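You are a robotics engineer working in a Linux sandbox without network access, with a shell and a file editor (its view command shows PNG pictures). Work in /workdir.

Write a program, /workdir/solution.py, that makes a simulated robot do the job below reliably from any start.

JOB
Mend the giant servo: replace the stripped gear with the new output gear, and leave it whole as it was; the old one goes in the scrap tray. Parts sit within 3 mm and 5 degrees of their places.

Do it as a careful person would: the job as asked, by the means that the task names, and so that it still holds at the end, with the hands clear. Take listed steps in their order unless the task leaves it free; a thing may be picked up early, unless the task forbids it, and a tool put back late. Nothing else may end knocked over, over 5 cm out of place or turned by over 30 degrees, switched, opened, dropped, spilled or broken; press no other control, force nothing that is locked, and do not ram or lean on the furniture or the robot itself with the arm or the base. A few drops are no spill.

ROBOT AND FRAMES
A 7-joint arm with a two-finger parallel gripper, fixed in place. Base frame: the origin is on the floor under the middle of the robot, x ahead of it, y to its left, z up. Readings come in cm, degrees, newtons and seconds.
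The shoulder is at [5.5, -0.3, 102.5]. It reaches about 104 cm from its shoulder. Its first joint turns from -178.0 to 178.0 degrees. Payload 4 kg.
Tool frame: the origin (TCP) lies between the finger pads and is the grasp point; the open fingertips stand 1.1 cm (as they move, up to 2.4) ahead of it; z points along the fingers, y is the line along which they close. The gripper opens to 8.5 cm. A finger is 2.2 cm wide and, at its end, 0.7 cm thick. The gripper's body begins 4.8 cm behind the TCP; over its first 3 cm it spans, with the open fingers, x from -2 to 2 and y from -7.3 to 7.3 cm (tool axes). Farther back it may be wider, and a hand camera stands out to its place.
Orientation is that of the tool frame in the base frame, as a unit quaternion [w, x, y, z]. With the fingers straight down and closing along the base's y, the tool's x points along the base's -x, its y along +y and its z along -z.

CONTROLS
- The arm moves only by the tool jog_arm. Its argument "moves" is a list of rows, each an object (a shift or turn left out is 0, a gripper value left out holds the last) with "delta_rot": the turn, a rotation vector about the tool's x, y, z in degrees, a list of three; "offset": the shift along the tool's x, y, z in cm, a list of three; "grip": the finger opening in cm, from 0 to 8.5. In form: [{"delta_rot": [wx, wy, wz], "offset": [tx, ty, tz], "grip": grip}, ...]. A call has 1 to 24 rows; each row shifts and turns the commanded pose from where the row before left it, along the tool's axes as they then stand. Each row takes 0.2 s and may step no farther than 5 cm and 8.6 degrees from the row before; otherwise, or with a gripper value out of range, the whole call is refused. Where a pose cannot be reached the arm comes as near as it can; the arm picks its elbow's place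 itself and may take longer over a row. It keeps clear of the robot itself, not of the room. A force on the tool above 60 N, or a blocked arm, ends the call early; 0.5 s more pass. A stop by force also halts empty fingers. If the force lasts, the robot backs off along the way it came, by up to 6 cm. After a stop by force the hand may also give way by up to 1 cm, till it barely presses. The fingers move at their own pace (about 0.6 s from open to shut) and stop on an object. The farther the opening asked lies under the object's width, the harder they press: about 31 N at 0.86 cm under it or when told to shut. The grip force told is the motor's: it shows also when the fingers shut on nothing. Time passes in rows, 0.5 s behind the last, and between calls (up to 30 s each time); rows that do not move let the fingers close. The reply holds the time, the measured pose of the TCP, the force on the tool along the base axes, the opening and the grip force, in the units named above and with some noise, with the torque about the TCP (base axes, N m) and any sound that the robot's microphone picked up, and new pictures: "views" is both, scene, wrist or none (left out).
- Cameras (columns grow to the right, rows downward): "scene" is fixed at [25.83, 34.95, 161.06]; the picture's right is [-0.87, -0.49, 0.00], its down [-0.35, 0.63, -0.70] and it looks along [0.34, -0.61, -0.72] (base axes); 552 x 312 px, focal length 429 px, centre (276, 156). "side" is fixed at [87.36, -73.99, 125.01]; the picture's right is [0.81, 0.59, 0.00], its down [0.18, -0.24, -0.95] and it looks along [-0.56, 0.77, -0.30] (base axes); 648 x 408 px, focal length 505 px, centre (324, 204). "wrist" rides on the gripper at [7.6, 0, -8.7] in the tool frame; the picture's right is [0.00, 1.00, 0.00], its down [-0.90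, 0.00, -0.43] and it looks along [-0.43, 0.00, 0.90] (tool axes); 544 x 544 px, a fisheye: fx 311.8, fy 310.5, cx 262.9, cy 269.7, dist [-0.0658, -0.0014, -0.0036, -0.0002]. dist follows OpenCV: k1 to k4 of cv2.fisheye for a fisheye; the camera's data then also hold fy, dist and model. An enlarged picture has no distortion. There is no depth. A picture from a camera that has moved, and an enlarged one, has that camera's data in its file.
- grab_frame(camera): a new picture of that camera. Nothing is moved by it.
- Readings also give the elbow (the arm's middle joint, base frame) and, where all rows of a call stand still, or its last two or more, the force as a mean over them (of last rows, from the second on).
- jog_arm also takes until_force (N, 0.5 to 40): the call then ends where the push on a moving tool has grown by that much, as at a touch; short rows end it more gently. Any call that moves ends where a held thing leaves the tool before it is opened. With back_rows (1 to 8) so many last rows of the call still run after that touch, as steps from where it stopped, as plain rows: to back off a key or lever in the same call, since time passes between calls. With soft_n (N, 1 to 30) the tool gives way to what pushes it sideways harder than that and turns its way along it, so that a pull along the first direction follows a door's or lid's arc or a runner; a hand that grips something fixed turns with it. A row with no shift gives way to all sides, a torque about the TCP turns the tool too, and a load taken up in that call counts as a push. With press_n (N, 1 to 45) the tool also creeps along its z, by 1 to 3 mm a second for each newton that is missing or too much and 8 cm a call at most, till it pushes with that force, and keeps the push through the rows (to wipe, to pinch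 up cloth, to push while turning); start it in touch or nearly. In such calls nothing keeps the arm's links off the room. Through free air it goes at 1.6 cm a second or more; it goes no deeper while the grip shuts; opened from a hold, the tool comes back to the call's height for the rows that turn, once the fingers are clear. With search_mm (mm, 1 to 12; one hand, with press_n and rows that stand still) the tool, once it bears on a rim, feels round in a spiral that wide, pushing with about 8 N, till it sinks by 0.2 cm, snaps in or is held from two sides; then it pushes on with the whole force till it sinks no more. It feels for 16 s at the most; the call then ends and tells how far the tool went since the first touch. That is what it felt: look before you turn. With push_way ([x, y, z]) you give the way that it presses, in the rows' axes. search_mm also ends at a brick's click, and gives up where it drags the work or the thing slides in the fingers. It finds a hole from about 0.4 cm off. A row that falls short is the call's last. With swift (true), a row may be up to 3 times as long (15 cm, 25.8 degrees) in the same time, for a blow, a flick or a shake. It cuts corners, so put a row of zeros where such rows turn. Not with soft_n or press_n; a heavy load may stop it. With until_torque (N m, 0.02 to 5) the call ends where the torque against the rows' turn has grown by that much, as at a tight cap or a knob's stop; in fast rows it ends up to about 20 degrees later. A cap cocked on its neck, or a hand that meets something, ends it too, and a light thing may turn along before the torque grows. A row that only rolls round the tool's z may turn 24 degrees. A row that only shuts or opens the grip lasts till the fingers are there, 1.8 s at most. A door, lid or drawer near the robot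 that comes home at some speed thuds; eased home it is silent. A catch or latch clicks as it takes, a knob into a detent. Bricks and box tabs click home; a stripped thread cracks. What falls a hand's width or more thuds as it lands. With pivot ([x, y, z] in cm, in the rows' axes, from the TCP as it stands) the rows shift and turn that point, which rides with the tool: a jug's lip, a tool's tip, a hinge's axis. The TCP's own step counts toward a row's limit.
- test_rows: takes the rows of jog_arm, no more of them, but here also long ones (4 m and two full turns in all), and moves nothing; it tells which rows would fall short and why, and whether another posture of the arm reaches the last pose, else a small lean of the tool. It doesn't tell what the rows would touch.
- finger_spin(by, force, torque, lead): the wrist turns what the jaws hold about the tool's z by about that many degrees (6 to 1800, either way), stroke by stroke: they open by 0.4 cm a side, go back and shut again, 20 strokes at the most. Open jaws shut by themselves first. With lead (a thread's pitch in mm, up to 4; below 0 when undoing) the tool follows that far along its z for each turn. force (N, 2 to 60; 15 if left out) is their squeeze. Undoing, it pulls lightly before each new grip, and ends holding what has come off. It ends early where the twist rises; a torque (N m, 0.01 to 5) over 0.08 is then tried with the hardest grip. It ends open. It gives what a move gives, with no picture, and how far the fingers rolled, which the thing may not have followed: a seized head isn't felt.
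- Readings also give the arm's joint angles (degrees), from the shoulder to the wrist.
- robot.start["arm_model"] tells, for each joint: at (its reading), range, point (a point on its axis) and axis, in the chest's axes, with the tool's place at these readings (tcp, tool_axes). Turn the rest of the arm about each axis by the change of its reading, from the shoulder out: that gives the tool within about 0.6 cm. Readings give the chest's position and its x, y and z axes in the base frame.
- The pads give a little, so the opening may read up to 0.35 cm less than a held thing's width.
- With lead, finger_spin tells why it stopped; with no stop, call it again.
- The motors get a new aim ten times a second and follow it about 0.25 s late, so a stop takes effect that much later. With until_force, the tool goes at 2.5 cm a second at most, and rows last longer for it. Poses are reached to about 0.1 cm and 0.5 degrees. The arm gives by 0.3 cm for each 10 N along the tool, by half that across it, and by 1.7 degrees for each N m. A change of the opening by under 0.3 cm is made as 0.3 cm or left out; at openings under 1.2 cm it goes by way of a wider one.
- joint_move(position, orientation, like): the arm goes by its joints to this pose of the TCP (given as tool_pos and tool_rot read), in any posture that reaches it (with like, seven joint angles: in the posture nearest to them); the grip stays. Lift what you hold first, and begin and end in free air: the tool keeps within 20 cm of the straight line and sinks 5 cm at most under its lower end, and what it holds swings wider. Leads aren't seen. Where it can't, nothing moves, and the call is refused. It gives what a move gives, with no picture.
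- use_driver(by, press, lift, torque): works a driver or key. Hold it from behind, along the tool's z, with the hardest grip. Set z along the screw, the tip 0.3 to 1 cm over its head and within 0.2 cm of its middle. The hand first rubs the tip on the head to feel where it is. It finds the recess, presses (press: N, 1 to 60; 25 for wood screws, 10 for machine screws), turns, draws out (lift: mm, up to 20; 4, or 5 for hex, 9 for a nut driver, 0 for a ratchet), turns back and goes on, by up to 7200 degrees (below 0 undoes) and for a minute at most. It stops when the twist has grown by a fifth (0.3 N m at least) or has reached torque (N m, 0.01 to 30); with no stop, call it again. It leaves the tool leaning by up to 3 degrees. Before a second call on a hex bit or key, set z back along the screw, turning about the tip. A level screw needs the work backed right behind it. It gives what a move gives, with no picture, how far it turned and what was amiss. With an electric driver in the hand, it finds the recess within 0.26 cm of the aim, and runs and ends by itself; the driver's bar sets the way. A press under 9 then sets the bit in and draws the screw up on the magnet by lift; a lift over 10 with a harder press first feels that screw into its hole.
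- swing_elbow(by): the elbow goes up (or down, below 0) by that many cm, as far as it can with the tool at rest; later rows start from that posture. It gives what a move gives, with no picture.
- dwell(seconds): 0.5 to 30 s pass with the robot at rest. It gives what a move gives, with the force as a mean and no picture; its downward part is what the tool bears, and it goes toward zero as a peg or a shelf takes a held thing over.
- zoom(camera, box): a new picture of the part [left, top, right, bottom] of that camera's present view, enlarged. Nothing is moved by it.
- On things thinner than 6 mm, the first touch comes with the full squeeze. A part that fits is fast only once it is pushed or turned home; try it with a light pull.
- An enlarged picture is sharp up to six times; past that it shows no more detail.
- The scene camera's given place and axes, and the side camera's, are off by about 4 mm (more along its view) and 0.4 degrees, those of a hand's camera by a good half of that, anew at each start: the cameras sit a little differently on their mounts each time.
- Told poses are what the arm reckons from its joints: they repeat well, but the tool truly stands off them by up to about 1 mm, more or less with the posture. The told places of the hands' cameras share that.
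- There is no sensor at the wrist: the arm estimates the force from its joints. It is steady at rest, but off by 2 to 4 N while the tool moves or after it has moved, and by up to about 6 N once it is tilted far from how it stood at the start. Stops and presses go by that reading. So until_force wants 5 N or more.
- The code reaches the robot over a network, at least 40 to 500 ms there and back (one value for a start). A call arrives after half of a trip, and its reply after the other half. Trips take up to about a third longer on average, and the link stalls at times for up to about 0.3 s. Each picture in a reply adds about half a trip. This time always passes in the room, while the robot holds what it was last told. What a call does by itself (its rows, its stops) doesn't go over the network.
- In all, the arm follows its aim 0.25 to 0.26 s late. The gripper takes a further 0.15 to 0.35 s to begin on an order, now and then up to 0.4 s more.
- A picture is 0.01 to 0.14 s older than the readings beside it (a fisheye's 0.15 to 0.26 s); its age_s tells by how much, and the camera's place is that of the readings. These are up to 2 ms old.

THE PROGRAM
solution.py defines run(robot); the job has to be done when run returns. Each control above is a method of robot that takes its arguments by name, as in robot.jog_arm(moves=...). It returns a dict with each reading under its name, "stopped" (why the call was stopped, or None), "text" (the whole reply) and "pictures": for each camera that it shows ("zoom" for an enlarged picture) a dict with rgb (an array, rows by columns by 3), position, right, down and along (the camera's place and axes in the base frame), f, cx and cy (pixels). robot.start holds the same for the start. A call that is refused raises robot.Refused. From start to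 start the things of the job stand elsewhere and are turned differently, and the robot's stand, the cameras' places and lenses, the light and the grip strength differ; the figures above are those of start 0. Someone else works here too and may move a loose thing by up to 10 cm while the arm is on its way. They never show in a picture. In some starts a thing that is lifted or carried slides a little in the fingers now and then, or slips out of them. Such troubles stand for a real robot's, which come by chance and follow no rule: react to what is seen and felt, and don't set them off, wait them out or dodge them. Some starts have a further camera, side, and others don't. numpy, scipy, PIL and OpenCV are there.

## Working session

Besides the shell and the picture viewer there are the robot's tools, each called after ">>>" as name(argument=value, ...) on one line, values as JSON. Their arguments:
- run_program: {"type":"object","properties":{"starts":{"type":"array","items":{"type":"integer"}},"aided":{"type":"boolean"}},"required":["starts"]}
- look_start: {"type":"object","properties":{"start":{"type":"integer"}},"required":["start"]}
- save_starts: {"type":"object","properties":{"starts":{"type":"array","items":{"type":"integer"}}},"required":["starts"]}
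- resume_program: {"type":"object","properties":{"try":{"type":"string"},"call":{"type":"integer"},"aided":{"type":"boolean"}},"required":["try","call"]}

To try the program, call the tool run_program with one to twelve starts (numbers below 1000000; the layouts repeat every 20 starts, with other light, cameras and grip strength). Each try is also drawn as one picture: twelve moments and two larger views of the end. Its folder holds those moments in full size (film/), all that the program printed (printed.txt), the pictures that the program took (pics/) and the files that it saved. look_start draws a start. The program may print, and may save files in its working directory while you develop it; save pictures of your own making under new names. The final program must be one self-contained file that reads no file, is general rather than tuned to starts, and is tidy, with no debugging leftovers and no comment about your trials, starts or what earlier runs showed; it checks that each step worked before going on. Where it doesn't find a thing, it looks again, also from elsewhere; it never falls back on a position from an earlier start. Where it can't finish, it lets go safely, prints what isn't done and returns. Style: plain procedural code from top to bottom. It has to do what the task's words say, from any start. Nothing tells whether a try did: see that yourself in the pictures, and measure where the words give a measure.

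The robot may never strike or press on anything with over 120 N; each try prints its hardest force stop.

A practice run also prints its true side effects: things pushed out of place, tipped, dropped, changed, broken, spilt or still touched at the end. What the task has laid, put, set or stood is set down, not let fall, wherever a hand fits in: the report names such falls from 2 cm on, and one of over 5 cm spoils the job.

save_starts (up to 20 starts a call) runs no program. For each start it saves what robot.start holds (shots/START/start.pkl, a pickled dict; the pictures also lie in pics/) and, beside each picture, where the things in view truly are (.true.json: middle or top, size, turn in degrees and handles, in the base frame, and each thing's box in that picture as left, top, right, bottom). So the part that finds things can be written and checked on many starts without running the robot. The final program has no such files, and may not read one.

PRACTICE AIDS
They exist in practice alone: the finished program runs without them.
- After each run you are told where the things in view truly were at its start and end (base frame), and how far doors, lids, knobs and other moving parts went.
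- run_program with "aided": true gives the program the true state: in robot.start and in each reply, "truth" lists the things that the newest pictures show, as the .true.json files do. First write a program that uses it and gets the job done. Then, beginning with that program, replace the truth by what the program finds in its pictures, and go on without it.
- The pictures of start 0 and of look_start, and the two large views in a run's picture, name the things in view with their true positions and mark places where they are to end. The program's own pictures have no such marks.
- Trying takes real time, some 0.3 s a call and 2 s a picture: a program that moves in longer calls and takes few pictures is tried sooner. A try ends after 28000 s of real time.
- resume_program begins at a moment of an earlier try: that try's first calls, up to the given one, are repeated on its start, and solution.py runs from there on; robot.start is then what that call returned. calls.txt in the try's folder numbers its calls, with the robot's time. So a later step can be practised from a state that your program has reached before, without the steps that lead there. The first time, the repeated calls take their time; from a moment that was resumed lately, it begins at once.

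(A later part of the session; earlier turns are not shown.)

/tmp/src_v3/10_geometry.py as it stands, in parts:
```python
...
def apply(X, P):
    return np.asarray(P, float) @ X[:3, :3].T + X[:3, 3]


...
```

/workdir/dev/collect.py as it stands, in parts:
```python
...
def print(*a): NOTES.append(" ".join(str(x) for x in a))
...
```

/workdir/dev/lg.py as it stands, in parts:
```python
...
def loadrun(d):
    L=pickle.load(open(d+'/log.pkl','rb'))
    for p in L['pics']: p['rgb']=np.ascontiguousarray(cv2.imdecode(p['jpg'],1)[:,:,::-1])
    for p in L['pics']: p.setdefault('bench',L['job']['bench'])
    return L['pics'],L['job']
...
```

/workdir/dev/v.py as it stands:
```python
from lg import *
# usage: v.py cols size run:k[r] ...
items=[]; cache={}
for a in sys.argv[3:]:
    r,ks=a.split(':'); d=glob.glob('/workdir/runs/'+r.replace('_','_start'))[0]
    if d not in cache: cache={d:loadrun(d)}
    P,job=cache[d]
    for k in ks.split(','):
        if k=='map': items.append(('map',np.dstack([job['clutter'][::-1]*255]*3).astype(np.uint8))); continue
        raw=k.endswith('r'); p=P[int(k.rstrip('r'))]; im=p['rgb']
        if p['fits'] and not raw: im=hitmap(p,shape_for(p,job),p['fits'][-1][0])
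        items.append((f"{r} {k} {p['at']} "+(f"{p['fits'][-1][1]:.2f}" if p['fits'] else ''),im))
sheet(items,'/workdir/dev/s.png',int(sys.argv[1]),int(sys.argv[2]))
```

>>> run_program(starts=[43,44,45,47], aided=true)

```text
start 43: the program ran to its end; ended at 1332 s after 259 calls; force stops 0; side effects: none; picture: runs/016_start43/film.png
truly, at the start (base frame, cm): output gear middle [49.6, -1.2, 86.7], turned -110.0 degrees; gear cover middle [54.0, -12.5, 92.5], turned -90.0 degrees; output arm middle [54.0, -14.1, 94.7], turned -90.0 degrees; scrap tray top [56.5, -26.0, 86.4], turned -90.0 degrees; vice screw bar middle [32.5, -43.0, 90.6], turned to 0.0 degrees (shut 0.0, open -200.0); vice jaw middle [39.9, -43.0, 93.0], slid to 0.0 (shut 0.0, open 8.0)
truly, at the end (base frame, cm): output gear middle [49.5, -1.1, 86.7], turned -109.0 degrees; gear cover middle [54.8, -3.4, 88.4], turned -49.0 degrees; output arm middle [43.2, -17.0, 86.8], turned -122.0 degrees; stripped gear middle [54.0, -14.1, 93.0], turned -90.0 degrees; scrap tray top [56.5, -26.0, 86.4], turned -90.0 degrees; bench scale tare button middle [68.9, -17.0, 87.9], slid to -0.0 (shut 0.0, open 0.2); flux brush middle [68.8, -26.5, 86.4], turned 90.0 degrees; bench scale middle [77.5, -11.5, 86.9], turned -90.0 degrees; green splitter board middle [75.0, -26.0, 86.7], turned -90.0 degrees; scrap tray middle [56.5, -26.0, 87.0], turned -90.0 degrees; flux jar lid middle [84.5, -25.2, 88.4], turned -90.0 degrees; soldering iron middle [77.7, -36.0, 90.3], turned -90.0 degrees; flux jar middle [84.5, -25.2, 87.2], turned -90.0 degrees; test servo lead middle [71.4, 1.8, 86.1]; spare part peg middle [56.5, 0.0, 87.2], turned -90.0 degrees; iron stand middle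 [77.5, -36.0, 88.6], turned -90.0 degrees
truly, parts that move: vice screw bar turns from 0 (shut) to -200 (open) degrees: 0 at the start, 0 to 0 on the way, 0 at the end; vice jaw slides from 0 (shut) to 80 (open) mm: 0 at the start, 0 to 0 on the way, 0 at the end; bench scale tare button slides from 0 (shut) to 2 (open) mm: -0 at the start, -0 to -0 on the way, -0 at the end; servo horn turns from -62 (shut) to 62 (open) degrees: 20 at the start, 20 to 20 on the way, 20 at the end; aileron trim knob turns from -90 (shut) to 90 (open) degrees: -0 at the start, -0 to -0 on the way, -0 at the end; tester knob turns from -120 (shut) to 120 (open) degrees: -0 at the start, -0 to -0 on the way, -0 at the end; tester switch turns from -12 (shut) to 12 (open) degrees: -12 at the start, -12 to -12 on the way, -12 at the end; aileron stick turns from 0 (shut) to 25 (open) degrees: 0 at the start, 0 to 0 on the way, 0 at the end
Stopped, because the cover is nowhere to be seen. Not done: take the cover off, put the stripped gear in the scrap tray, fit the new gear, put the cover back, put the arm back, see that the stripped gear is still in the tray.

start 44: the program ran to its end; ended at 2827 s after 697 calls; force stops 0; side effects: giant gear on the floor; picture: runs/016_start44/film.png
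truly, at the start (base frame, cm): output gear middle [55.1, 7.4, 87.0], turned 123.0 degrees; gear cover middle [64.0, 2.5, 92.5], turned -90.0 degrees; output arm middle [64.0, 0.9, 94.7], turned -90.0 degrees; scrap tray top [66.5, -11.0, 86.4], turned -90.0 degrees; vice jaw middle [50.0, -28.0, 93.0], slid to 0.0 (shut 0.0, open 8.0); vice screw bar middle [42.5, -28.0, 90.6], turned to 0.0 degrees (shut 0.0, open -200.0); scrap tray middle [66.5, -11.0, 87.0], turned -90.0 degrees; spare part peg middle [66.5, 15.0, 87.2], turned -90.0 degrees
truly, at the end (base frame, cm): output gear middle [6.3, 167.3, 0.9], turned 133.0 degrees; gear cover middle [72.2, 13.3, 87.7], turned -65.0 degrees; output arm middle [55.5, 22.0, 86.6], turned 135.0 degrees; stripped gear middle [66.5, -10.6, 87.1], turned -94.0 degrees; scrap tray top [66.5, -11.0, 86.4], turned -90.0 degrees; scrap tray middle [66.5, -11.0, 87.0], turned -90.0 degrees; flux brush middle [78.8, -11.5, 86.4], turned 90.0 degrees; bench scale tare button middle [78.9, -2.0, 87.9], slid to -0.0 (shut 0.0, open 0.2); soldering iron middle [87.7, -21.0, 90.3], turned -90.0 degrees; green splitter board middle [85.0, -11.0, 86.7], turned -90.0 degrees; vice jaw middle [50.0, -28.0, 93.0], slid to 0.0 (shut 0.0, open 8.0); iron stand middle [87.5, -21.0, 88.6], turned -90.0 degrees; solder reel middle [84.5, -29.8, 87.2], turned -70.0 degrees; flux jar lid middle [94.5, -10.2, 88.4], turned -90.0 degrees; bench scale middle [87.5, 3.5, 86.9], turned -90.0 degrees; flux jar middle [94.5, -10.2, 87.2], turned -90.0 degrees
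truly, parts that move: vice jaw slides from 0 (shut) to 80 (open) mm: 0 at the start, 0 to 0 on the way, 0 at the end; vice screw bar turns from 0 (shut) to -200 (open) degrees: 0 at the start, 0 to 0 on the way, 0 at the end; bench scale tare button slides from 0 (shut) to 2 (open) mm: -0 at the start, -0 to -0 on the way, -0 at the end; servo horn turns from -62 (shut) to 62 (open) degrees: 20 at the start, 20 to 20 on the way, 20 at the end; tester knob turns from -120 (shut) to 120 (open) degrees: -0 at the start, -0 to -0 on the way, -0 at the end; aileron trim knob turns from -90 (shut) to 90 (open) degrees: -0 at the start, -0 to -0 on the way, -0 at the end; tester switch turns from -12 (shut) to 12 (open) degrees: -12 at the start, -12 to -12 on the way, -12 at the end; aileron stick turns from 0 (shut) to 25 (open) degrees: 0 at the start, 0 to 0 on the way, 0 at the end
Stopped, because the new gear is nowhere to be seen. Not done: fit the new gear, put the cover back, put the arm back, see that the stripped gear is still in the tray.

start 45: the program ran to its end; ended at 2268 s after 631 calls; force stops 0; side effects: none; picture: runs/016_start45/film.png
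truly, at the start (base frame, cm): output gear middle [56.8, 23.0, 86.7], turned -145.0 degrees; gear cover middle [49.0, 2.5, 92.5], turned -90.0 degrees; output arm middle [49.0, 0.9, 94.7], turned -90.0 degrees; scrap tray top [51.5, -11.0, 86.4], turned -90.0 degrees; spare part peg middle [51.5, 15.0, 87.2], turned -90.0 degrees; scrap tray middle [51.5, -11.0, 87.0], turned -90.0 degrees; servo horn middle [66.9, 23.8, 90.1], turned to 20.0 degrees (shut -62.0, open 62.0); bench scale tare button middle [63.9, -2.0, 87.9], slid to -0.0 (shut 0.0, open 0.2); test servo lead middle [66.4, 16.8, 86.1]; black test servo middle [66.5, 25.0, 87.9], turned -90.0 degrees
truly, at the end (base frame, cm): output gear middle [49.0, 0.9, 93.0], turned -174.0 degrees; gear cover middle [49.0, 2.5, 92.5], turned -90.0 degrees; output arm middle [49.0, 0.9, 94.7], turned -90.0 degrees; stripped gear middle [51.4, -11.3, 87.1], turned -104.0 degrees; scrap tray top [51.5, -11.0, 86.4], turned -90.0 degrees; scrap tray middle [51.5, -11.0, 87.0], turned -90.0 degrees; flux brush middle [63.8, -11.5, 86.4], turned 90.0 degrees; bench scale tare button middle [63.9, -2.0, 87.9], slid to -0.0 (shut 0.0, open 0.2); soldering iron middle [72.7, -21.0, 90.3], turned -90.0 degrees; vice jaw middle [35.0, -28.0, 93.0], slid to 0.0 (shut 0.0, open 8.0); green splitter board middle [70.0, -11.0, 86.7], turned -90.0 degrees; iron stand middle [72.5, -21.0, 88.6], turned -90.0 degrees; bench scale middle [72.5, 3.5, 86.9], turned -90.0 degrees; solder reel middle [69.5, -29.8, 87.2], turned -70.0 degrees; spare part peg middle [51.5, 15.0, 87.2], turned -90.0 degrees; vice screw bar middle [27.5, -28.0, 90.6], turned to 0.0 degrees (shut 0.0, open -200.0)
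truly, parts that move: servo horn turns from -62 (shut) to 62 (open) degrees: 20 at the start, 20 to 20 on the way, 20 at the end; bench scale tare button slides from 0 (shut) to 2 (open) mm: -0 at the start, -0 to -0 on the way, -0 at the end; vice jaw slides from 0 (shut) to 80 (open) mm: 0 at the start, 0 to 0 on the way, 0 at the end; aileron trim knob turns from -90 (shut) to 90 (open) degrees: -0 at the start, -0 to -0 on the way, -0 at the end; tester knob turns from -120 (shut) to 120 (open) degrees: -0 at the start, -0 to -0 on the way, -0 at the end; tester switch turns from -12 (shut) to 12 (open) degrees: -12 at the start, -12 to -12 on the way, -12 at the end; aileron stick turns from 0 (shut) to 25 (open) degrees: 0 at the start, 0 to 0 on the way, 0 at the end; vice screw bar turns from 0 (shut) to -200 (open) degrees: 0 at the start, 0 to 0 on the way, 0 at the end
The servo is mended and closed, and the stripped gear is in the scrap tray.

start 47: the program ran to its end; ended at 2908 s after 767 calls; force stops 0; side effects: none; picture: runs/016_start47/film.png
truly, at the start (base frame, cm): output gear middle [47.9, -48.4, 86.9], turned 147.0 degrees; gear cover middle [52.0, -43.5, 92.5], turned 135.0 degrees; output arm middle [50.8, -42.4, 94.7], turned 135.0 degrees; scrap tray top [40.7, -35.7, 86.4], turned 135.0 degrees; vice jaw middle [40.3, -12.0, 93.0], slid to 0.0 (shut 0.0, open 8.0); scrap tray middle [40.7, -35.7, 87.0], turned 135.0 degrees; soldering iron middle [18.6, -43.6, 90.3], turned 135.0 degrees; flux brush middle [31.6, -44.1, 86.4], turned -45.0 degrees; bench scale tare button middle [38.3, -50.8, 87.9], slid to -0.0 (shut 0.0, open 0.2); vice screw bar middle [45.6, -6.7, 90.6], turned to 0.0 degrees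 (shut 0.0, open -200.0); solder reel middle [14.6, -35.1, 87.2], turned 155.0 degrees; green splitter board middle [27.6, -48.8, 86.7], turned 135.0 degrees; iron stand middle [18.7, -43.5, 88.6], turned 135.0 degrees; soldering iron cord middle [8.5, -38.5, 86.7]; brass wool middle [8.7, -41.9, 87.8], slid to -0.0 (shut 0.0, open 1.2); flux jar lid middle [21.4, -56.1, 88.4], turned 135.0 degrees
truly, at the end (base frame, cm): output gear middle [50.9, -42.4, 93.0], turned 152.0 degrees; gear cover middle [52.0, -43.5, 92.5], turned 135.0 degrees; output arm middle [50.8, -42.4, 94.7], turned 135.0 degrees; stripped gear middle [38.9, -35.8, 87.3], turned 46.0 degrees; scrap tray top [40.3, -35.5, 86.4], turned 134.0 degrees; scrap tray middle [40.3, -35.5, 87.0], turned 134.0 degrees; bench scale tare button middle [38.3, -50.8, 87.9], slid to -0.0 (shut 0.0, open 0.2); flux brush middle [31.5, -44.2, 86.4], turned -45.0 degrees; green splitter board middle [27.4, -49.0, 86.7], turned 138.0 degrees; bench scale middle [36.1, -60.8, 86.9], turned 135.0 degrees; spare part peg middle [59.0, -54.1, 87.2], turned 135.0 degrees; soldering iron middle [16.0, -46.0, 90.6], turned 136.0 degrees; vice jaw middle [40.3, -12.0, 93.0], slid to 0.0 (shut 0.0, open 8.0); iron stand middle [18.5, -43.4, 88.6], turned 136.0 degrees; flux jar lid middle [21.4, -56.1, 88.4], turned 135.0 degrees; flux jar middle [21.4, -56.1, 87.2], turned 135.0 degrees
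truly, parts that move: vice jaw slides from 0 (shut) to 80 (open) mm: 0 at the start, 0 to 0 on the way, 0 at the end; bench scale tare button slides from 0 (shut) to 2 (open) mm: -0 at the start, -0 to -0 on the way, -0 at the end; vice screw bar turns from 0 (shut) to -200 (open) degrees: 0 at the start, 0 to 0 on the way, 0 at the end; brass wool slides from 0 (shut) to 12 (open) mm: -0 at the start, -0 to -0 on the way, -0 at the end; servo horn turns from -62 (shut) to 62 (open) degrees: 20 at the start, 20 to 20 on the way, 20 at the end; aileron trim knob turns from -90 (shut) to 90 (open) degrees: -0 at the start, -0 to -0 on the way, -0 at the end; tester knob turns from -120 (shut) to 120 (open) degrees: -0 at the start, -0 to -0 on the way, -0 at the end; tester switch turns from -12 (shut) to 12 (open) degrees: -12 at the start, -12 to -12 on the way, -12 at the end
Stopped, because the old gear is nowhere to be seen. Not done: see that the stripped gear is still in the tray.
```

```bash
cd /workdir && cat > dev/sum2.py <<'E'
import sys,re,glob,json
for d in sorted(sum([glob.glob('/workdir/runs/'+a+'*') for a in sys.argv[1:]],[])):
    L=open(d+'/notes.txt').read().splitlines(); print('==',d.split('/')[-1],L[-1]); prev=''; false=[]
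    for l in L:
        l=l.strip(); flag=any(k in l for k in ('NONE','LOST','FAILED','None','False','Traceback','Error','stopped in','UNTWIST','recognise','blocked','rose to'))
        if l.startswith('->') or 'left the tool' in l or ('FAILED' in l and 'LOST' in prev) or 'out of reach' in l and 'out of reach' in prev: flag=False
        prev=l
        m=re.search(r'TRUE d(\[.*?\])',l); err=max(map(abs,json.loads(m[1]))) if m else 0
        if l.startswith('recognise'):
            if err>2: false.append(l.split()[-18 if False else l.split().index('score')-1]+':'+l.split()[l.split().index('score')+1]); continue
            l=re.sub(r' from \[.*?\]','',l); l=re.sub(r' dyaw\S+','',l)
        elif err>(0.7 if 'tray' in l else 0.35): flag=True
        if re.search(r'plan_(grip|release).* lean (\d\d)',l) or re.search(r'plan_grip.*tilt (\d\d)',l): flag=True; l=l.split(' post')[0]
        if l.startswith('#') and 'TOUCH' not in l and 'heard' not in l and 'left the' not in l and len(l)>90 and 'out of reach' not in l: flag=True
        if flag:
            if false: print('   false',*false); false=[]
            print('  ',l[:170])
    if false: print('   false',*false)
E
python3 dev/sum2.py 016_start43 016_start44
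```

```text
== 016_start43 cpu 995 t 1331.5 pics 116 calls 259 j2min 8.7 j3max 68.1 j6max 105.9
   recognise new gear p14 score 0.86 fill 0.94 S[-11.3, -4.5, 0.7] t0 TRUE d[-0.07, 0.05, -0.05] tilt0
   LOST {'arm'} at S[-0.6, -1.8, 14.3] t130.1
   recognise arm p21 score 0.46 fill 0.61 S[4.5, -10.7, 0.9] t108 TRUE d[-0.01, 0.16, 0.08] tilt103
   recognise arm p27 score 0.45 fill 0.60 S[4.5, -10.7, 0.9] t107 TRUE d[-0.02, 0.16, 0.08] tilt103
   recognise arm p33 score 0.45 fill 0.60 S[4.4, -10.7, 0.9] t106 TRUE d[-0.04, 0.19, 0.03] tilt103
   LOST {'cover'} at S[-9.0, -1.0, 13.4] t323.5
   recognise cover p40 score 0.04 fill 0.93 S[-9.0, 1.0, 2.1] t131 TRUE d[0.13, -0.05, -0.33] tilt175
   false p43:0.11 p46:-0.07
   recognise cover p52 score 0.17 fill 0.93 S[-10.8, 1.4, 3.0] t135 TRUE d[0.6, 1.76, 0.59] tilt175
   false p55:0.11 p58:0.10 p61:0.11
   UNTWIST joint_move [-15.8, 24.0, -5.1, 58.9, 2.2, 97.4, 98.5]
   recognise cover p67 score 0.29 fill 0.91 S[-10.9, 1.3, 3.1] t128 TRUE d[0.54, 1.89, 0.67] tilt175
   false p70:0.06 p73:0.11 p76:0.10 p79:0.26
   recognise cover p85 score 0.29 fill 0.92 S[-10.9, 1.4, 3.2] t135 TRUE d[0.57, 1.87, 0.75] tilt175
   false p88:0.15 p91:-0.32 p94:0.04
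   UNTWIST joint_move [-20.1, 13.0, -19.4, 75.3, 4.1, 92.7, -103.8]
   recognise cover p100 score 0.29 fill 0.90 S[-10.9, 1.4, 3.1] t130 TRUE d[0.57, 1.82, 0.69] tilt175
   false p103:0.01 p106:0.10 p109:0.09 p112:0.10 p115:0.08
== 016_start44 cpu 1380 t 2827.0 pics 283 calls 697 j2min 12.4 j3max 64.2 j6max 113.0
   recognise new gear p14 score 0.88 fill 0.95 S[-4.9, -8.9, 1.0] t15 TRUE d[-0.08, 0.05, -0.04] tilt16
   LOST {'arm'} at S[-2.9, -2.4, 14.2] t131.3
   recognise arm p21 score 0.50 fill 0.77 S[2.7, -8.7, 0.7] t94 TRUE d[-0.16, 0.01, -0.13] tilt103
   recognise arm p27 score 0.54 fill 0.78 S[2.8, -8.7, 0.5] t93 TRUE d[-0.15, -0.03, -0.32] tilt103
   plan_grip arm w5.6 o7.6 tilt 93 lean 18
   examine arm p28 share 0.44/0.39 fill 0.68 NONE [55.92, -0.15, 86.6] h-82.2 t95.9 TRUE d[-0.12, -0.04, -0.27] dyaw-179 tilt103
   UNTWIST joint_move [-2.1, 26.8, -3.5, 54.4, 1.7, 98.9, -101.1]
   recognise arm p34 score 0.53 fill 0.75 S[2.8, -8.7, 0.8] t94 TRUE d[-0.15, -0.05, -0.04] tilt103
   plan_grip arm w1.6 o3.6 tilt 94 lean 12
   examine arm p35 share 0.45/0.45 fill 0.84 NONE [55.85, -0.06, 86.54] h-83.1 t92.0 TRUE d[-0.2, 0.06, -0.28] dyaw180 tilt103
   recognise arm p41 score 0.50 fill 0.77 S[2.9, -8.7, 0.5] t95 TRUE d[-0.14, -0.13, -0.31] tilt103
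   recognise arm p47 score 0.48 fill 0.69 S[2.8, -8.6, 0.7] t101 TRUE d[-0.1, -0.03, -0.17] tilt103
   recognise arm p53 score 0.48 fill 0.71 S[2.7, -8.7, 1.2] t93 TRUE d[-0.16, 0.02, 0.36] tilt103
   plan_grip arm w5.6 o7.6 tilt 93 lean 10
   examine arm p54 share 0.33/0.48 fill 0.75 NONE [56.37, -0.1, 87.51] h-82.0 t98.1 TRUE d[0.34, 0.01, 0.61] dyaw-179 tilt103
   recognise arm p60 score 0.50 fill 0.75 S[2.9, -8.6, 0.9] t94 TRUE d[-0.13, -0.13, 0.03] tilt103
   recognise arm p66 score 0.53 fill 0.75 S[2.8, -8.7, 0.9] t92 TRUE d[-0.14, -0.1, 0.03] tilt103
   plan_grip arm w5.6 o7.6 tilt 92 lean 18
   examine arm p67 share 0.64/0.64 fill 0.76 [55.88, -0.32, 87.07] h-83.4 t80.9 TRUE d[-0.16, -0.2, 0.37] dyaw180 tilt103
   plan_grip arm w5.6 o7.6 tilt 81 lean 18
   examine arm p68 share 0.30/0.25 fill 0.53 NONE [56.07, -0.09, 86.7] h-81.8 t83.1 TRUE d[0.03, 0.02, -0.03] dyaw-179 tilt103
   recognise arm p74 score 0.47 fill 0.77 S[2.7, -8.7, 0.4] t94 TRUE d[-0.16, -0.01, -0.39] tilt103
   recognise arm p80 score 0.50 fill 0.74 S[2.7, -8.7, 1.0] t94 TRUE d[-0.14, 0.0, 0.16] tilt103
   plan_grip arm w1.6 o3.6 tilt 94 lean 13
   plan_grip arm w5.6 o7.6 tilt 102 lean 18
   examine arm p82 share 0.62/0.46 fill 0.61 NONE [56.03, -0.1, 87.04] h-83.1 t103.7 TRUE d[-0.0, 0.03, 0.09] dyaw180 tilt103
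   recognise arm p88 score 0.49 fill 0.69 S[2.7, -8.6, 0.9] t100 TRUE d[-0.13, 0.06, 0.06] tilt103
   recognise arm p94 score 0.51 fill 0.76 S[2.9, -8.6, 0.8] t93 TRUE d[-0.13, -0.15, -0.05] tilt103
   plan_grip arm w1.6 o3.6 tilt 93 lean 12
   examine arm p95 share 0.41/0.36 fill 0.85 NONE [55.85, -0.1, 86.56] h-84.7 t91.4 TRUE d[-0.2, 0.04, -0.26] dyaw178 tilt103
   recognise arm p101 score 0.53 fill 0.77 S[2.9, -8.7, 0.5] t94 TRUE d[-0.14, -0.13, -0.31] tilt103
   plan_grip arm w5.6 o7.6 tilt 94 lean 18
   examine arm p102 share 0.39/0.35 fill 0.69 NONE [55.9, -0.18, 86.56] h-82.4 t93.0 TRUE d[-0.14, -0.07, -0.28] dyaw-179 tilt103
   recognise arm p108 score 0.53 fill 0.76 S[2.8, -8.7, 0.8] t94 TRUE d[-0.14, -0.09, -0.05] tilt103
   plan_grip arm w1.6 o3.6 tilt 94 lean 12
   examine arm p109 share 0.46/0.43 fill 0.85 NONE [55.82, -0.11, 86.47] h-82.5 t92.4 TRUE d[-0.23, 0.0, -0.36] dyaw-180 tilt103
   recognise arm p115 score 0.20 fill 0.52 S[2.8, -9.6, 0.9] t89 TRUE d[-1.09, -0.08, 0.11] tilt103
   recognise arm p121 score 0.52 fill 0.77 S[2.8, -8.7, 0.8] t94 TRUE d[-0.15, -0.09, -0.06] tilt103
   plan_grip arm w5.6 o7.6 tilt 94 lean 18
   plan_grip arm w5.6 o7.6 tilt 81 lean 18
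   examine arm p123 share 0.48/0.20 fill 0.53 NONE [56.07, -0.1, 86.74] h-82.4 t82.0 TRUE d[0.03, 0.02, 0.03] dyaw-179 tilt103
   recognise arm p129 score 0.46 fill 0.65 S[2.7, -8.6, 0.9] t102 TRUE d[-0.07, 0.02, 0.03] tilt103
   recognise arm p135 score 0.51 fill 0.73 S[2.9, -8.6, 1.0] t94 TRUE d[-0.13, -0.13, 0.17] tilt103
   plan_grip arm w5.6 o7.6 tilt 94 lean 18
   examine arm p136 share 0.68/0.68 fill 0.76 [55.91, -0.33, 87.07] h-83.2 t81.1 TRUE d[-0.13, -0.21, 0.37] dyaw180 tilt103
   plan_grip arm w5.6 o7.6 tilt 81 lean 18
   examine arm p137 share 0.69/0.68 fill 0.71 [55.94, -0.27, 87.5] h-83.3 t80.2 TRUE d[-0.09, -0.15, 0.81] dyaw180 tilt103
   plan_grip arm w5.6 o7.6 tilt 80 lean 18
   examine arm p138 share 0.21/-0.21 fill 0.36 NONE [55.81, -0.0, 87.34] h-81.5 t84.3 TRUE d[-0.33, -1.1, 0.6] dyaw-178 tilt103
   recognise arm p144 score 0.54 fill 0.78 S[1.5, -8.6, 0.7] t93 TRUE d[-0.14, 0.04, -0.12] tilt103
   plan_grip arm w5.6 o7.6 tilt 93 lean 18
   examine arm p145 share 0.45/0.39 fill 0.67 NONE [56.0, 1.09, 86.58] h-83.3 t97.0 TRUE d[-0.14, 0.01, -0.3] dyaw-179 tilt103
   recognise arm p151 score 0.47 fill 0.66 S[1.5, -8.5, 0.9] t102 TRUE d[-0.05, 0.04, 0.07] tilt103
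   recognise arm p157 score 0.52 fill 0.76 S[1.5, -8.6, 0.8] t93 TRUE d[-0.18, 0.03, -0.01] tilt103
   plan_grip arm w1.6 o3.6 tilt 93 lean 13
   plan_grip arm w1.6 o3.6 tilt 102 lean 6
   plan_grip arm w5.6 o7.6 tilt 102 lean 18
   examine arm p160 share 0.63/0.46 fill 0.60 NONE [56.06, 1.04, 87.03] h-85.1 t103.5 TRUE d[0.03, -0.0, 0.08] dyaw180 tilt103
   recognise arm p166 score 0.50 fill 0.69 S[1.5, -8.6, 0.9] t102 TRUE d[-0.06, 0.02, 0.03] tilt103
   recognise arm p172 score 0.52 fill 0.74 S[1.5, -8.7, 0.8] t93 TRUE d[-0.18, -0.01, -0.02] tilt103
   plan_grip arm w5.6 o6.5 tilt 93 lean 8
   plan_release S[-19.0, -3.7, 0.0] z 88.36 tilt 65 lean 34
   LOST {'arm'} at S[-15.3, -4.0, 7.0] t1624.1
   recognise arm p179 score 0.90 fill 0.82 S[-19.5, -8.5, 0.6] t1 TRUE d[-0.1, 0.0, -0.01] tilt0
   LOST {'cover'} at S[-8.9, 0.2, 13.4] t1690.8
   recognise cover p186 score 0.83 fill 0.91 S[-10.8, 8.2, 1.6] t88 TRUE d[-0.15, 0.07, -0.1] tilt90
   LOST {'old gear'} at S[7.6, 1.2, 12.5] t1768.2
   recognise old gear p194 score 0.72 fill 0.89 S[7.6, 1.2, 0.7] t0 TRUE d[-0.12, 0.12, -0.03] tilt0
   plan_grip new gear w1.35 o3.4 tilt 15 lean 15
   LOST {'new gear'} at S[-0.0, -2.4, 14.6] t1876.9
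   false p207:0.02 p210:0.12 p213:0.11 p219:-0.22 p222:0.12 p225:0.11 p228:0.09 p234:0.06 p237:0.09 p240:0.09 p243:0.09 p246:0.08 p252:0.07 p255:0.11 p258:0.11 p261:0.09 p264:0.09
   UNTWIST joint_move [-0.7, 23.8, -6.9, 59.2, 3.0, 97.1, 98.0]
   false p270:-0.12 p273:0.11 p276:0.11 p279:0.08 p282:0.07
```

```bash
cd /workdir && python3 dev/v.py 4 380 016_44:45,46,47,82 016_43:19,20,21,21r,38r,39r,40r,40 && python3 dev/sum2.py 016_start45 016_start47 | cut -c1-150 | grep -v "arm.*tilt103\|plan_grip arm w.*tilt \(8\|9\|10\)[0-9] " | head -120
```

```text
== 016_start45 cpu 1337 t 2268.3 pics 235 calls 631 j2min 8.0 j3max 64.9 j6max 111.5
   recognise new gear p14 score 0.87 fill 0.94 S[-20.4, 7.7, 0.6] t0 TRUE d[-0.12, -0.06, -0.2] tilt0
   LOST {'arm'} at S[-5.2, -2.9, 13.3] t131.7
   LOST {'cover'} at S[-2.1, -0.4, 14.9] t262.9
   recognise cover p34 score 0.94 fill 0.86 S[-12.2, -5.5, 1.4] t180 TRUE d[-0.08, 0.0, -0.24] tilt180
   LOST {'old gear'} at S[7.7, 1.2, 12.6] t331.1
   UNTWIST joint_move [-18.4, 18.6, -16.5, 67.8, 5.1, 94.4, -104.3]
   recognise old gear p42 score 0.69 fill 0.86 S[7.9, 0.8, 0.7] t0 TRUE d[-0.06, 0.07, -0.15] tilt0
   LOST {'new gear'} at S[-2.8, 1.5, 13.2] t435.9
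   UNTWIST joint_move [2.7, 18.1, -6.5, 67.9, 2.0, 94.4, 98.7]
   recognise new gear p55 score 0.87 fill 0.94 S[-6.2, 5.2, 1.0] t15 TRUE d[-0.08, 0.02, -0.16] tilt15
   plan_grip new gear w1.35 o3.4 tilt 15 lean 15
   plan_grip cover w6.8 o8.5 tilt 180 lean 60
   plan_release S[-20.3, -0.7, 0.0] z 88.33 tilt 85 lean 35
   LOST {'cover'} at S[-15.4, -5.6, 12.4] t553.5
   recognise cover p70 score 0.45 fill 0.87 S[-24.9, -12.5, 1.5] t0 TRUE d[-1.21, 0.06, -0.15] tilt0
   false p73:0.01 p76:-0.08
   recognise cover p82 score 0.43 fill 0.88 S[-24.9, -12.6, 1.4] t0 TRUE d[-1.3, 0.06, -0.22] tilt0
   false p85:-0.09 p88:-0.29 p91:-0.04
   recognise cover p97 score 0.47 fill 0.90 S[-24.7, -11.7, 1.9] t98 TRUE d[-0.44, -0.14, 0.24] tilt0
   false p100:0.07 p103:-0.32 p106:-0.24 p109:0.19
   recognise cover p115 score 0.43 fill 0.87 S[-25.0, -12.5, 1.5] t0 TRUE d[-1.24, 0.13, -0.16] tilt0
   false p118:0.12 p121:-0.05 p124:-0.15 p127:0.18 p130:0.07
   recognise cover p136 score 0.51 fill 0.92 S[-24.8, -11.7, 1.7] t85 TRUE d[-0.37, -0.06, 0.09] tilt0
   false p139:0.16 p142:-0.11 p145:-0.23 p148:0.14
   plan_grip cover w6.8 o8.5 tilt 85 lean 36
   examine cover p149 share 0.37/0.47 fill 0.79 NONE [37.79, 28.98, 87.25] h174.5 t81.9 TRUE d[-0.06, 0.08, -0.03] dyaw179 tilt0
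   recognise cover p155 score 0.91 fill 0.83 S[-24.8, -11.4, 1.5] t0 TRUE d[-0.1, -0.02, -0.13] tilt0
   plan_release S[-18.3, 9.0, 0.0] z 88.15 tilt 40 lean 61
   grip True p167 share 0.70/0.75 H [0.26, -0.24, 1.42] z[0.86, 0.01, 0.51] TRUE d[0.18, 0.14, -0.55] dyaw-1 tilt38
   plan_release S[-18.3, 9.0, 0.0] z 88.17 tilt 60 lean 61
   recognise arm p173 score 0.74 fill 0.80 S[-16.2, 9.4, 0.7] t179 TRUE d[-0.15, -0.03, -0.05] tilt180
   plan_grip arm w1.6 o3.6 tilt 179 lean 60
   plan_release S[-18.5, -4.0, 0.0] z 88.61 tilt 85 lean 36
   LOST {'arm'} at S[-17.4, -0.7, 7.3] t1736.4
   recognise arm p180 score 0.75 fill 0.80 S[-19.1, -3.1, 0.7] t179 TRUE d[-0.12, -0.02, -0.08] tilt180
   plan_grip arm w1.6 o3.6 tilt 179 lean 60
   plan_release S[-20.3, 4.8, 0.0] z 88.63 tilt 85 lean 34
   grip True p182 share 0.63/0.63 H [-0.77, -0.0, 2.18] z[-0.87, 0.03, 0.48] TRUE d[-0.36, 0.18, -0.19] dyaw21 tilt85
   plan_release S[-20.3, 4.8, 0.0] z 88.68 tilt 85 lean 34
   recognise arm p188 score 0.66 fill 0.80 S[-20.7, 3.9, 0.6] t179 TRUE d[-0.1, -0.06, -0.1] tilt180
   plan_grip arm w1.6 o3.6 tilt 179 lean 60
   plan_release S[-18.5, -4.0, 0.0] z 88.63 tilt 85 lean 34
   plan_release S[-18.5, -4.0, 0.0] z 88.68 tilt 85 lean 35
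   plan_release S[-20.3, 2.3, 0.0] z 88.23 tilt 25 lean 36
   plan_release S[-20.3, 2.3, 0.0] z 88.25 tilt 20 lean 32
   recognise arm p222 score 0.86 fill 0.80 S[-20.1, 2.2, 0.6] t0 TRUE d[-0.18, 0.02, -0.16] tilt0
== 016_start47 cpu 1670 t 2907.6 pics 290 calls 767 j2min 8.4 j3max 61.3 j6max 115.3
   recognise new gear p14 score 0.71 fill 0.93 S[-0.6, 6.4, 0.9] t121 TRUE d[-0.0, 0.04, -0.07] tilt122
   LOST {'arm'} at S[3.7, 2.4, 14.1] t119.5
   recognise arm p21 score 0.85 fill 0.81 S[11.4, 10.2, 0.6] t0 TRUE d[-0.04, 0.07, -0.07] tilt0
   LOST {'cover'} at S[4.1, 1.7, 14.8] t186.1
   false p28:0.02 p31:0.08 p34:-0.02 p40:0.14 p43:0.12 p46:-0.12
   recognise cover p49 score 0.79 fill 0.92 S[15.9, 15.6, 2.0] t169 TRUE d[-0.11, -0.03, -0.3] tilt168
   LOST {'old gear'} at S[3.6, 0.3, 14.5] t513.6
   examine tray p51 share 0.03/0.03 fill -1.00 NONE [39.85, -35.15, 85.94] h45.0 t0.0 TRUE d[-0.45, 0.35, -0.09] dyaw-89 tilt0
   recognise old gear p60 score 0.57 fill 0.78 S[8.1, -0.3, 0.9] t121 TRUE d[-0.06, 0.1, -0.05] tilt122
   plan_grip old gear w2.375013087567562 o4.4 tilt 121 lean 0
   plan_grip new gear w2.55 o4.5 tilt 121 lean 48
   plan_release S[22.5, 9.8, 0.0] z 88.69 tilt 40 lean 34
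   LOST {'new gear'} at S[1.1, 8.5, 12.3] t659.2
   recognise new gear p72 score 0.88 fill 0.96 S[1.0, 10.0, 0.7] t179 TRUE d[-0.0, 0.14, -0.03] tilt180
   plan_grip new gear w2.55 o4.5 tilt 179 lean 24
   plan_release S[22.4, 9.3, 0.0] z 88.67 tilt 120 lean 36
   plan_release S[22.4, 9.3, 0.0] z 88.70 tilt 120 lean 36
   recognise new gear p80 score 0.69 fill 0.96 S[22.5, 9.4, 0.9] t119 TRUE d[0.01, 0.07, -0.07] tilt119
   plan_grip new gear w2.55 o4.5 tilt 119 lean 60
   plan_release S[11.5, -8.2, 0.0] z 88.68 tilt 25 lean 34
   plan_release S[11.5, -8.2, 0.0] z 88.69 tilt 25 lean 33
   recognise new gear p88 score 0.86 fill 0.96 S[11.7, -7.9, 0.7] t0 TRUE d[0.01, 0.07, -0.04] tilt0
   plan_grip cover w3.4 o5.4 tilt 169 lean 60
   plan_release S[22.4, 10.0, 0.0] z 90.23 tilt 65 lean 44
   plan_release S[22.4, 10.0, 0.0] z 90.22 tilt 65 lean 41
   recognise cover p104 score 0.86 fill 0.89 S[23.9, 2.7, 1.7] t90 TRUE d[-0.0, 0.11, -0.05] tilt90
   plan_grip cover w6.8 o8.5 tilt 90 lean 36
   plan_release S[21.5, 9.8, 0.0] z 87.96 tilt 0 lean 54
   plan_release S[21.5, 9.8, 0.0] z 87.97 tilt 0 lean 53
   recognise cover p112 score 0.95 fill 0.88 S[21.4, 9.9, 1.5] t0 TRUE d[0.03, 0.14, -0.03] tilt0
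   LOST {'cover'} at S[9.7, 4.5, 12.7] t1143.0
   recognise cover p120 score 0.38 fill 0.94 S[8.7, 12.7, 1.2] t90 TRUE d[0.05, -0.08, -0.92] tilt171
   false p123:0.02 p126:0.13
   recognise cover p132 score 0.57 fill 0.93 S[8.7, 12.7, 2.0] t84 TRUE d[0.09, -0.1, -0.18] tilt171
   false p135:-0.11 p138:0.29 p141:0.05
   plan_grip cover w6.8 o8.5 tilt 84 lean 20
   examine cover p142 share 0.45/0.45 fill 0.95 NONE [36.49, -44.84, 87.8] h12.3 t87.0 TRUE d[0.02, -0.13, -0.22] dyaw179 tilt171
   UNTWIST joint_move [-54.4, 34.6, 4.1, 41.1, -2.3, 104.7, -98.7]
   recognise cover p148 score 0.63 fill 0.93 S[8.8, 12.6, 2.0] t96 TRUE d[0.05, -0.0, -0.2] tilt171
   false p151:0.29 p154:0.23
   plan_grip cover w6.8 o8.5 tilt 96 lean 43
   examine cover p155 share 0.95/0.70 fill 0.97 [37.2, -47.83, 87.93] h13.4 t98.6 TRUE d[0.02, -0.17, -0.4] dyaw-180 tilt171
   plan_release S[22.4, 9.6, 0.0] z 88.60 tilt 20 lean 34
   plan_release S[22.4, 9.6, 0.0] z 88.63 tilt 20 lean 34
   UNTWIST joint_move [-64.3, 15.2, -12.5, 72.0, 3.4, 93.2, 97.1]
   recognise cover p162 score 0.92 fill 0.89 S[21.9, 9.2, 1.7] t90 TRUE d[0.0, 0.13, -0.04] tilt90
   plan_grip cover w6.8 o8.5 tilt 90 lean 36
   plan_release S[15.6, -8.4, 0.0] z 87.98 tilt 0 lean 53
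   plan_release S[15.6, -8.4, 0.0] z 88.00 tilt 0 lean 53
   recognise cover p170 score 0.84 fill 0.89 S[15.5, -8.3, 1.4] t0 TRUE d[0.02, 0.08, -0.19] tilt0
   examine arm p181 share 0.09/0.13 fill 0.71 NONE [36.04, -42.42, 85.91] h-162.6 t0.3 TRUE d[0.03, -0.02, -0.04] dyaw-12 tilt0
   recognise arm p187 score 0.85 fill 0.81 S[12.1, 10.4, 0.6] t0 TRUE d[0.01, 0.09, -0.05] tilt0
   examine old gear p199 share 0.06/-0.41 fill 0.26 NONE [39.26, -34.38, 87.69] h-155.9 t118.7 TRUE d[0.8, 0.99, 0.06] dyaw158 tilt119
   recognise old gear p205 score 0.28 fill 0.45 S[14.7, 3.7, 1.4] t119 TRUE d[0.03, 0.13, -0.0] tilt119
   false p208:-0.22 p211:-0.57
   recognise old gear p217 score 0.27 fill 0.45 S[14.7, 3.7, 1.4] t119 TRUE d[0.02, 0.15, -0.01] tilt119
   false p220:-0.53 p223:-0.29 p226:-0.51 p232:-0.40
   recognise old gear p235 score 0.24 fill 0.44 S[14.8, 3.7, 1.3] t119 TRUE d[-0.03, 0.17, -0.02] tilt119
   false p238:-0.34
   recognise old gear p241 score 0.27 fill 0.45 S[14.7, 3.7, 1.3] t119 TRUE d[0.02, 0.16, -0.03] tilt119
   false p244:-0.46 p250:-0.49 p253:-0.68
   recognise old gear p256 score -0.13 fill 0.51 S[14.5, 3.5, 1.4] t94 TRUE d[0.26, 0.1, 0.08] tilt119
   false p259:-0.64 p262:-0.44 p265:-0.34
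   recognise old gear p271 score 0.21 fill 0.43 S[14.8, 3.6, 1.3] t119 TRUE d[0.0, 0.25, -0.09] tilt119
   false p274:-0.44 p277:-0.31 p280:-0.27 p283:-0.50 p286:-0.32 p289:-0.20
```

View /workdir/dev/s.png

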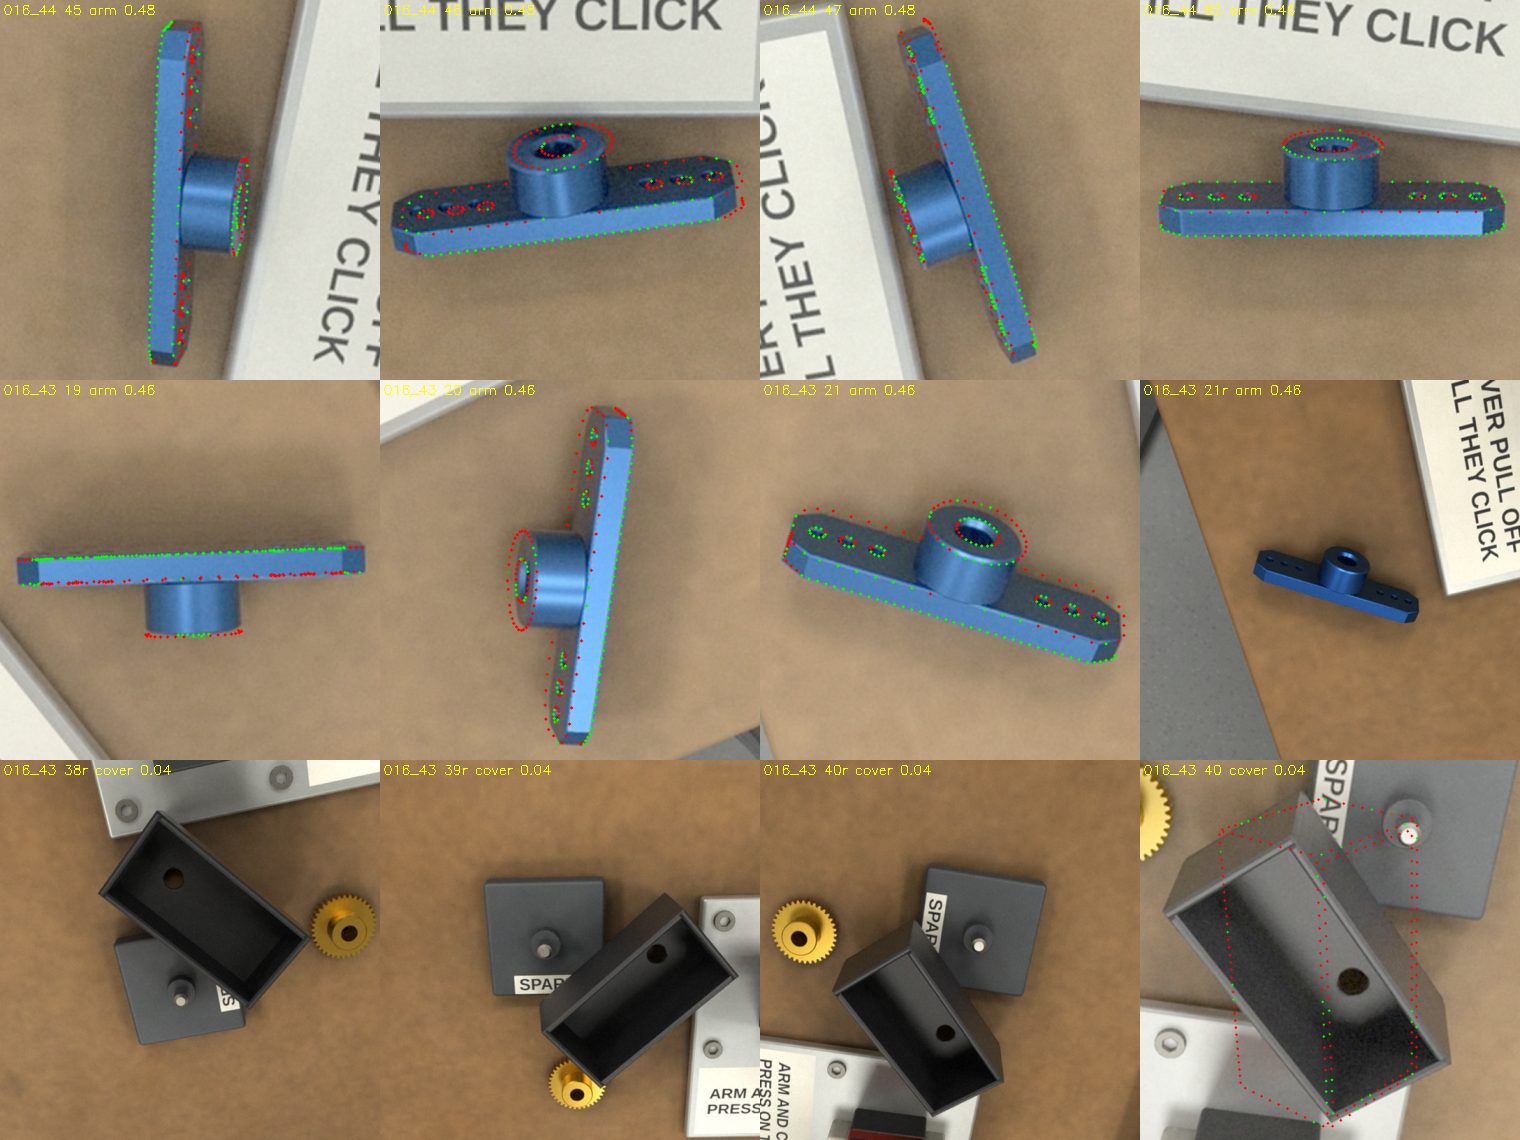

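```bash
cd /workdir && cat > dev/t8.py <<'E'
from lg import *
P,job=loadrun(sys.argv[1]); prev={}
for k,p in enumerate(P):
    for n,a in p['truth'].items():
        if n in ('output gear','stripped gear','gear cover','output arm'): continue
        if n in prev and norm(np.array(a['centre'])-prev[n][1])>0.15: print(n,'between p',prev[n][0],k,'calls',P[prev[n][0]]['call'],p['call'],prev[n][1],a['centre'],a['size'],'S',np.round(apply(inv(job['servo']),a['centre']),1))
        if n not in prev or a is not prev[n][2]: prev[n]=(k,a['centre'],a)
E
python3 dev/t8.py runs/016_start47; python3 dev/v.py 4 380 016_45:68,69,70,70r 016_47:146,147,148,148r,203,205r,100r,map
```

```text
scrap tray between p 22 23 calls 60 70 [40.7, -35.7, 87.0] [40.4, -35.5, 87.0] [8.0, 8.0, 2.0] S [13.8  2.5  1.1]
green splitter board between p 22 23 calls 60 70 [27.6, -48.8, 86.7] [27.4, -49.0, 86.7] [7.0, 5.0, 1.4] S [13.5 21.3  0.8]
soldering iron between p 74 75 calls 207 214 [18.6, -43.6, 90.3] [17.6, -44.7, 90.4] [1.5, 20.8, 1.5] S [23.5 25.1  4.5]Traceback (most recent call last):
  File "/workdir/dev/t8.py", line 6, in <module>
    if n in prev and norm(np.array(a['centre'])-prev[n][1])>0.15: print(n,'between p',prev[n][0],k,'calls',P[prev[n][0]]['call'],p['call'],prev[n][1],a['centre'],a['size'],'S',np.round(apply(inv(job['servo']),a['centre']),1))
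                                                                                                                                                                  ~^^^^^^^^
KeyError: 'size'
```

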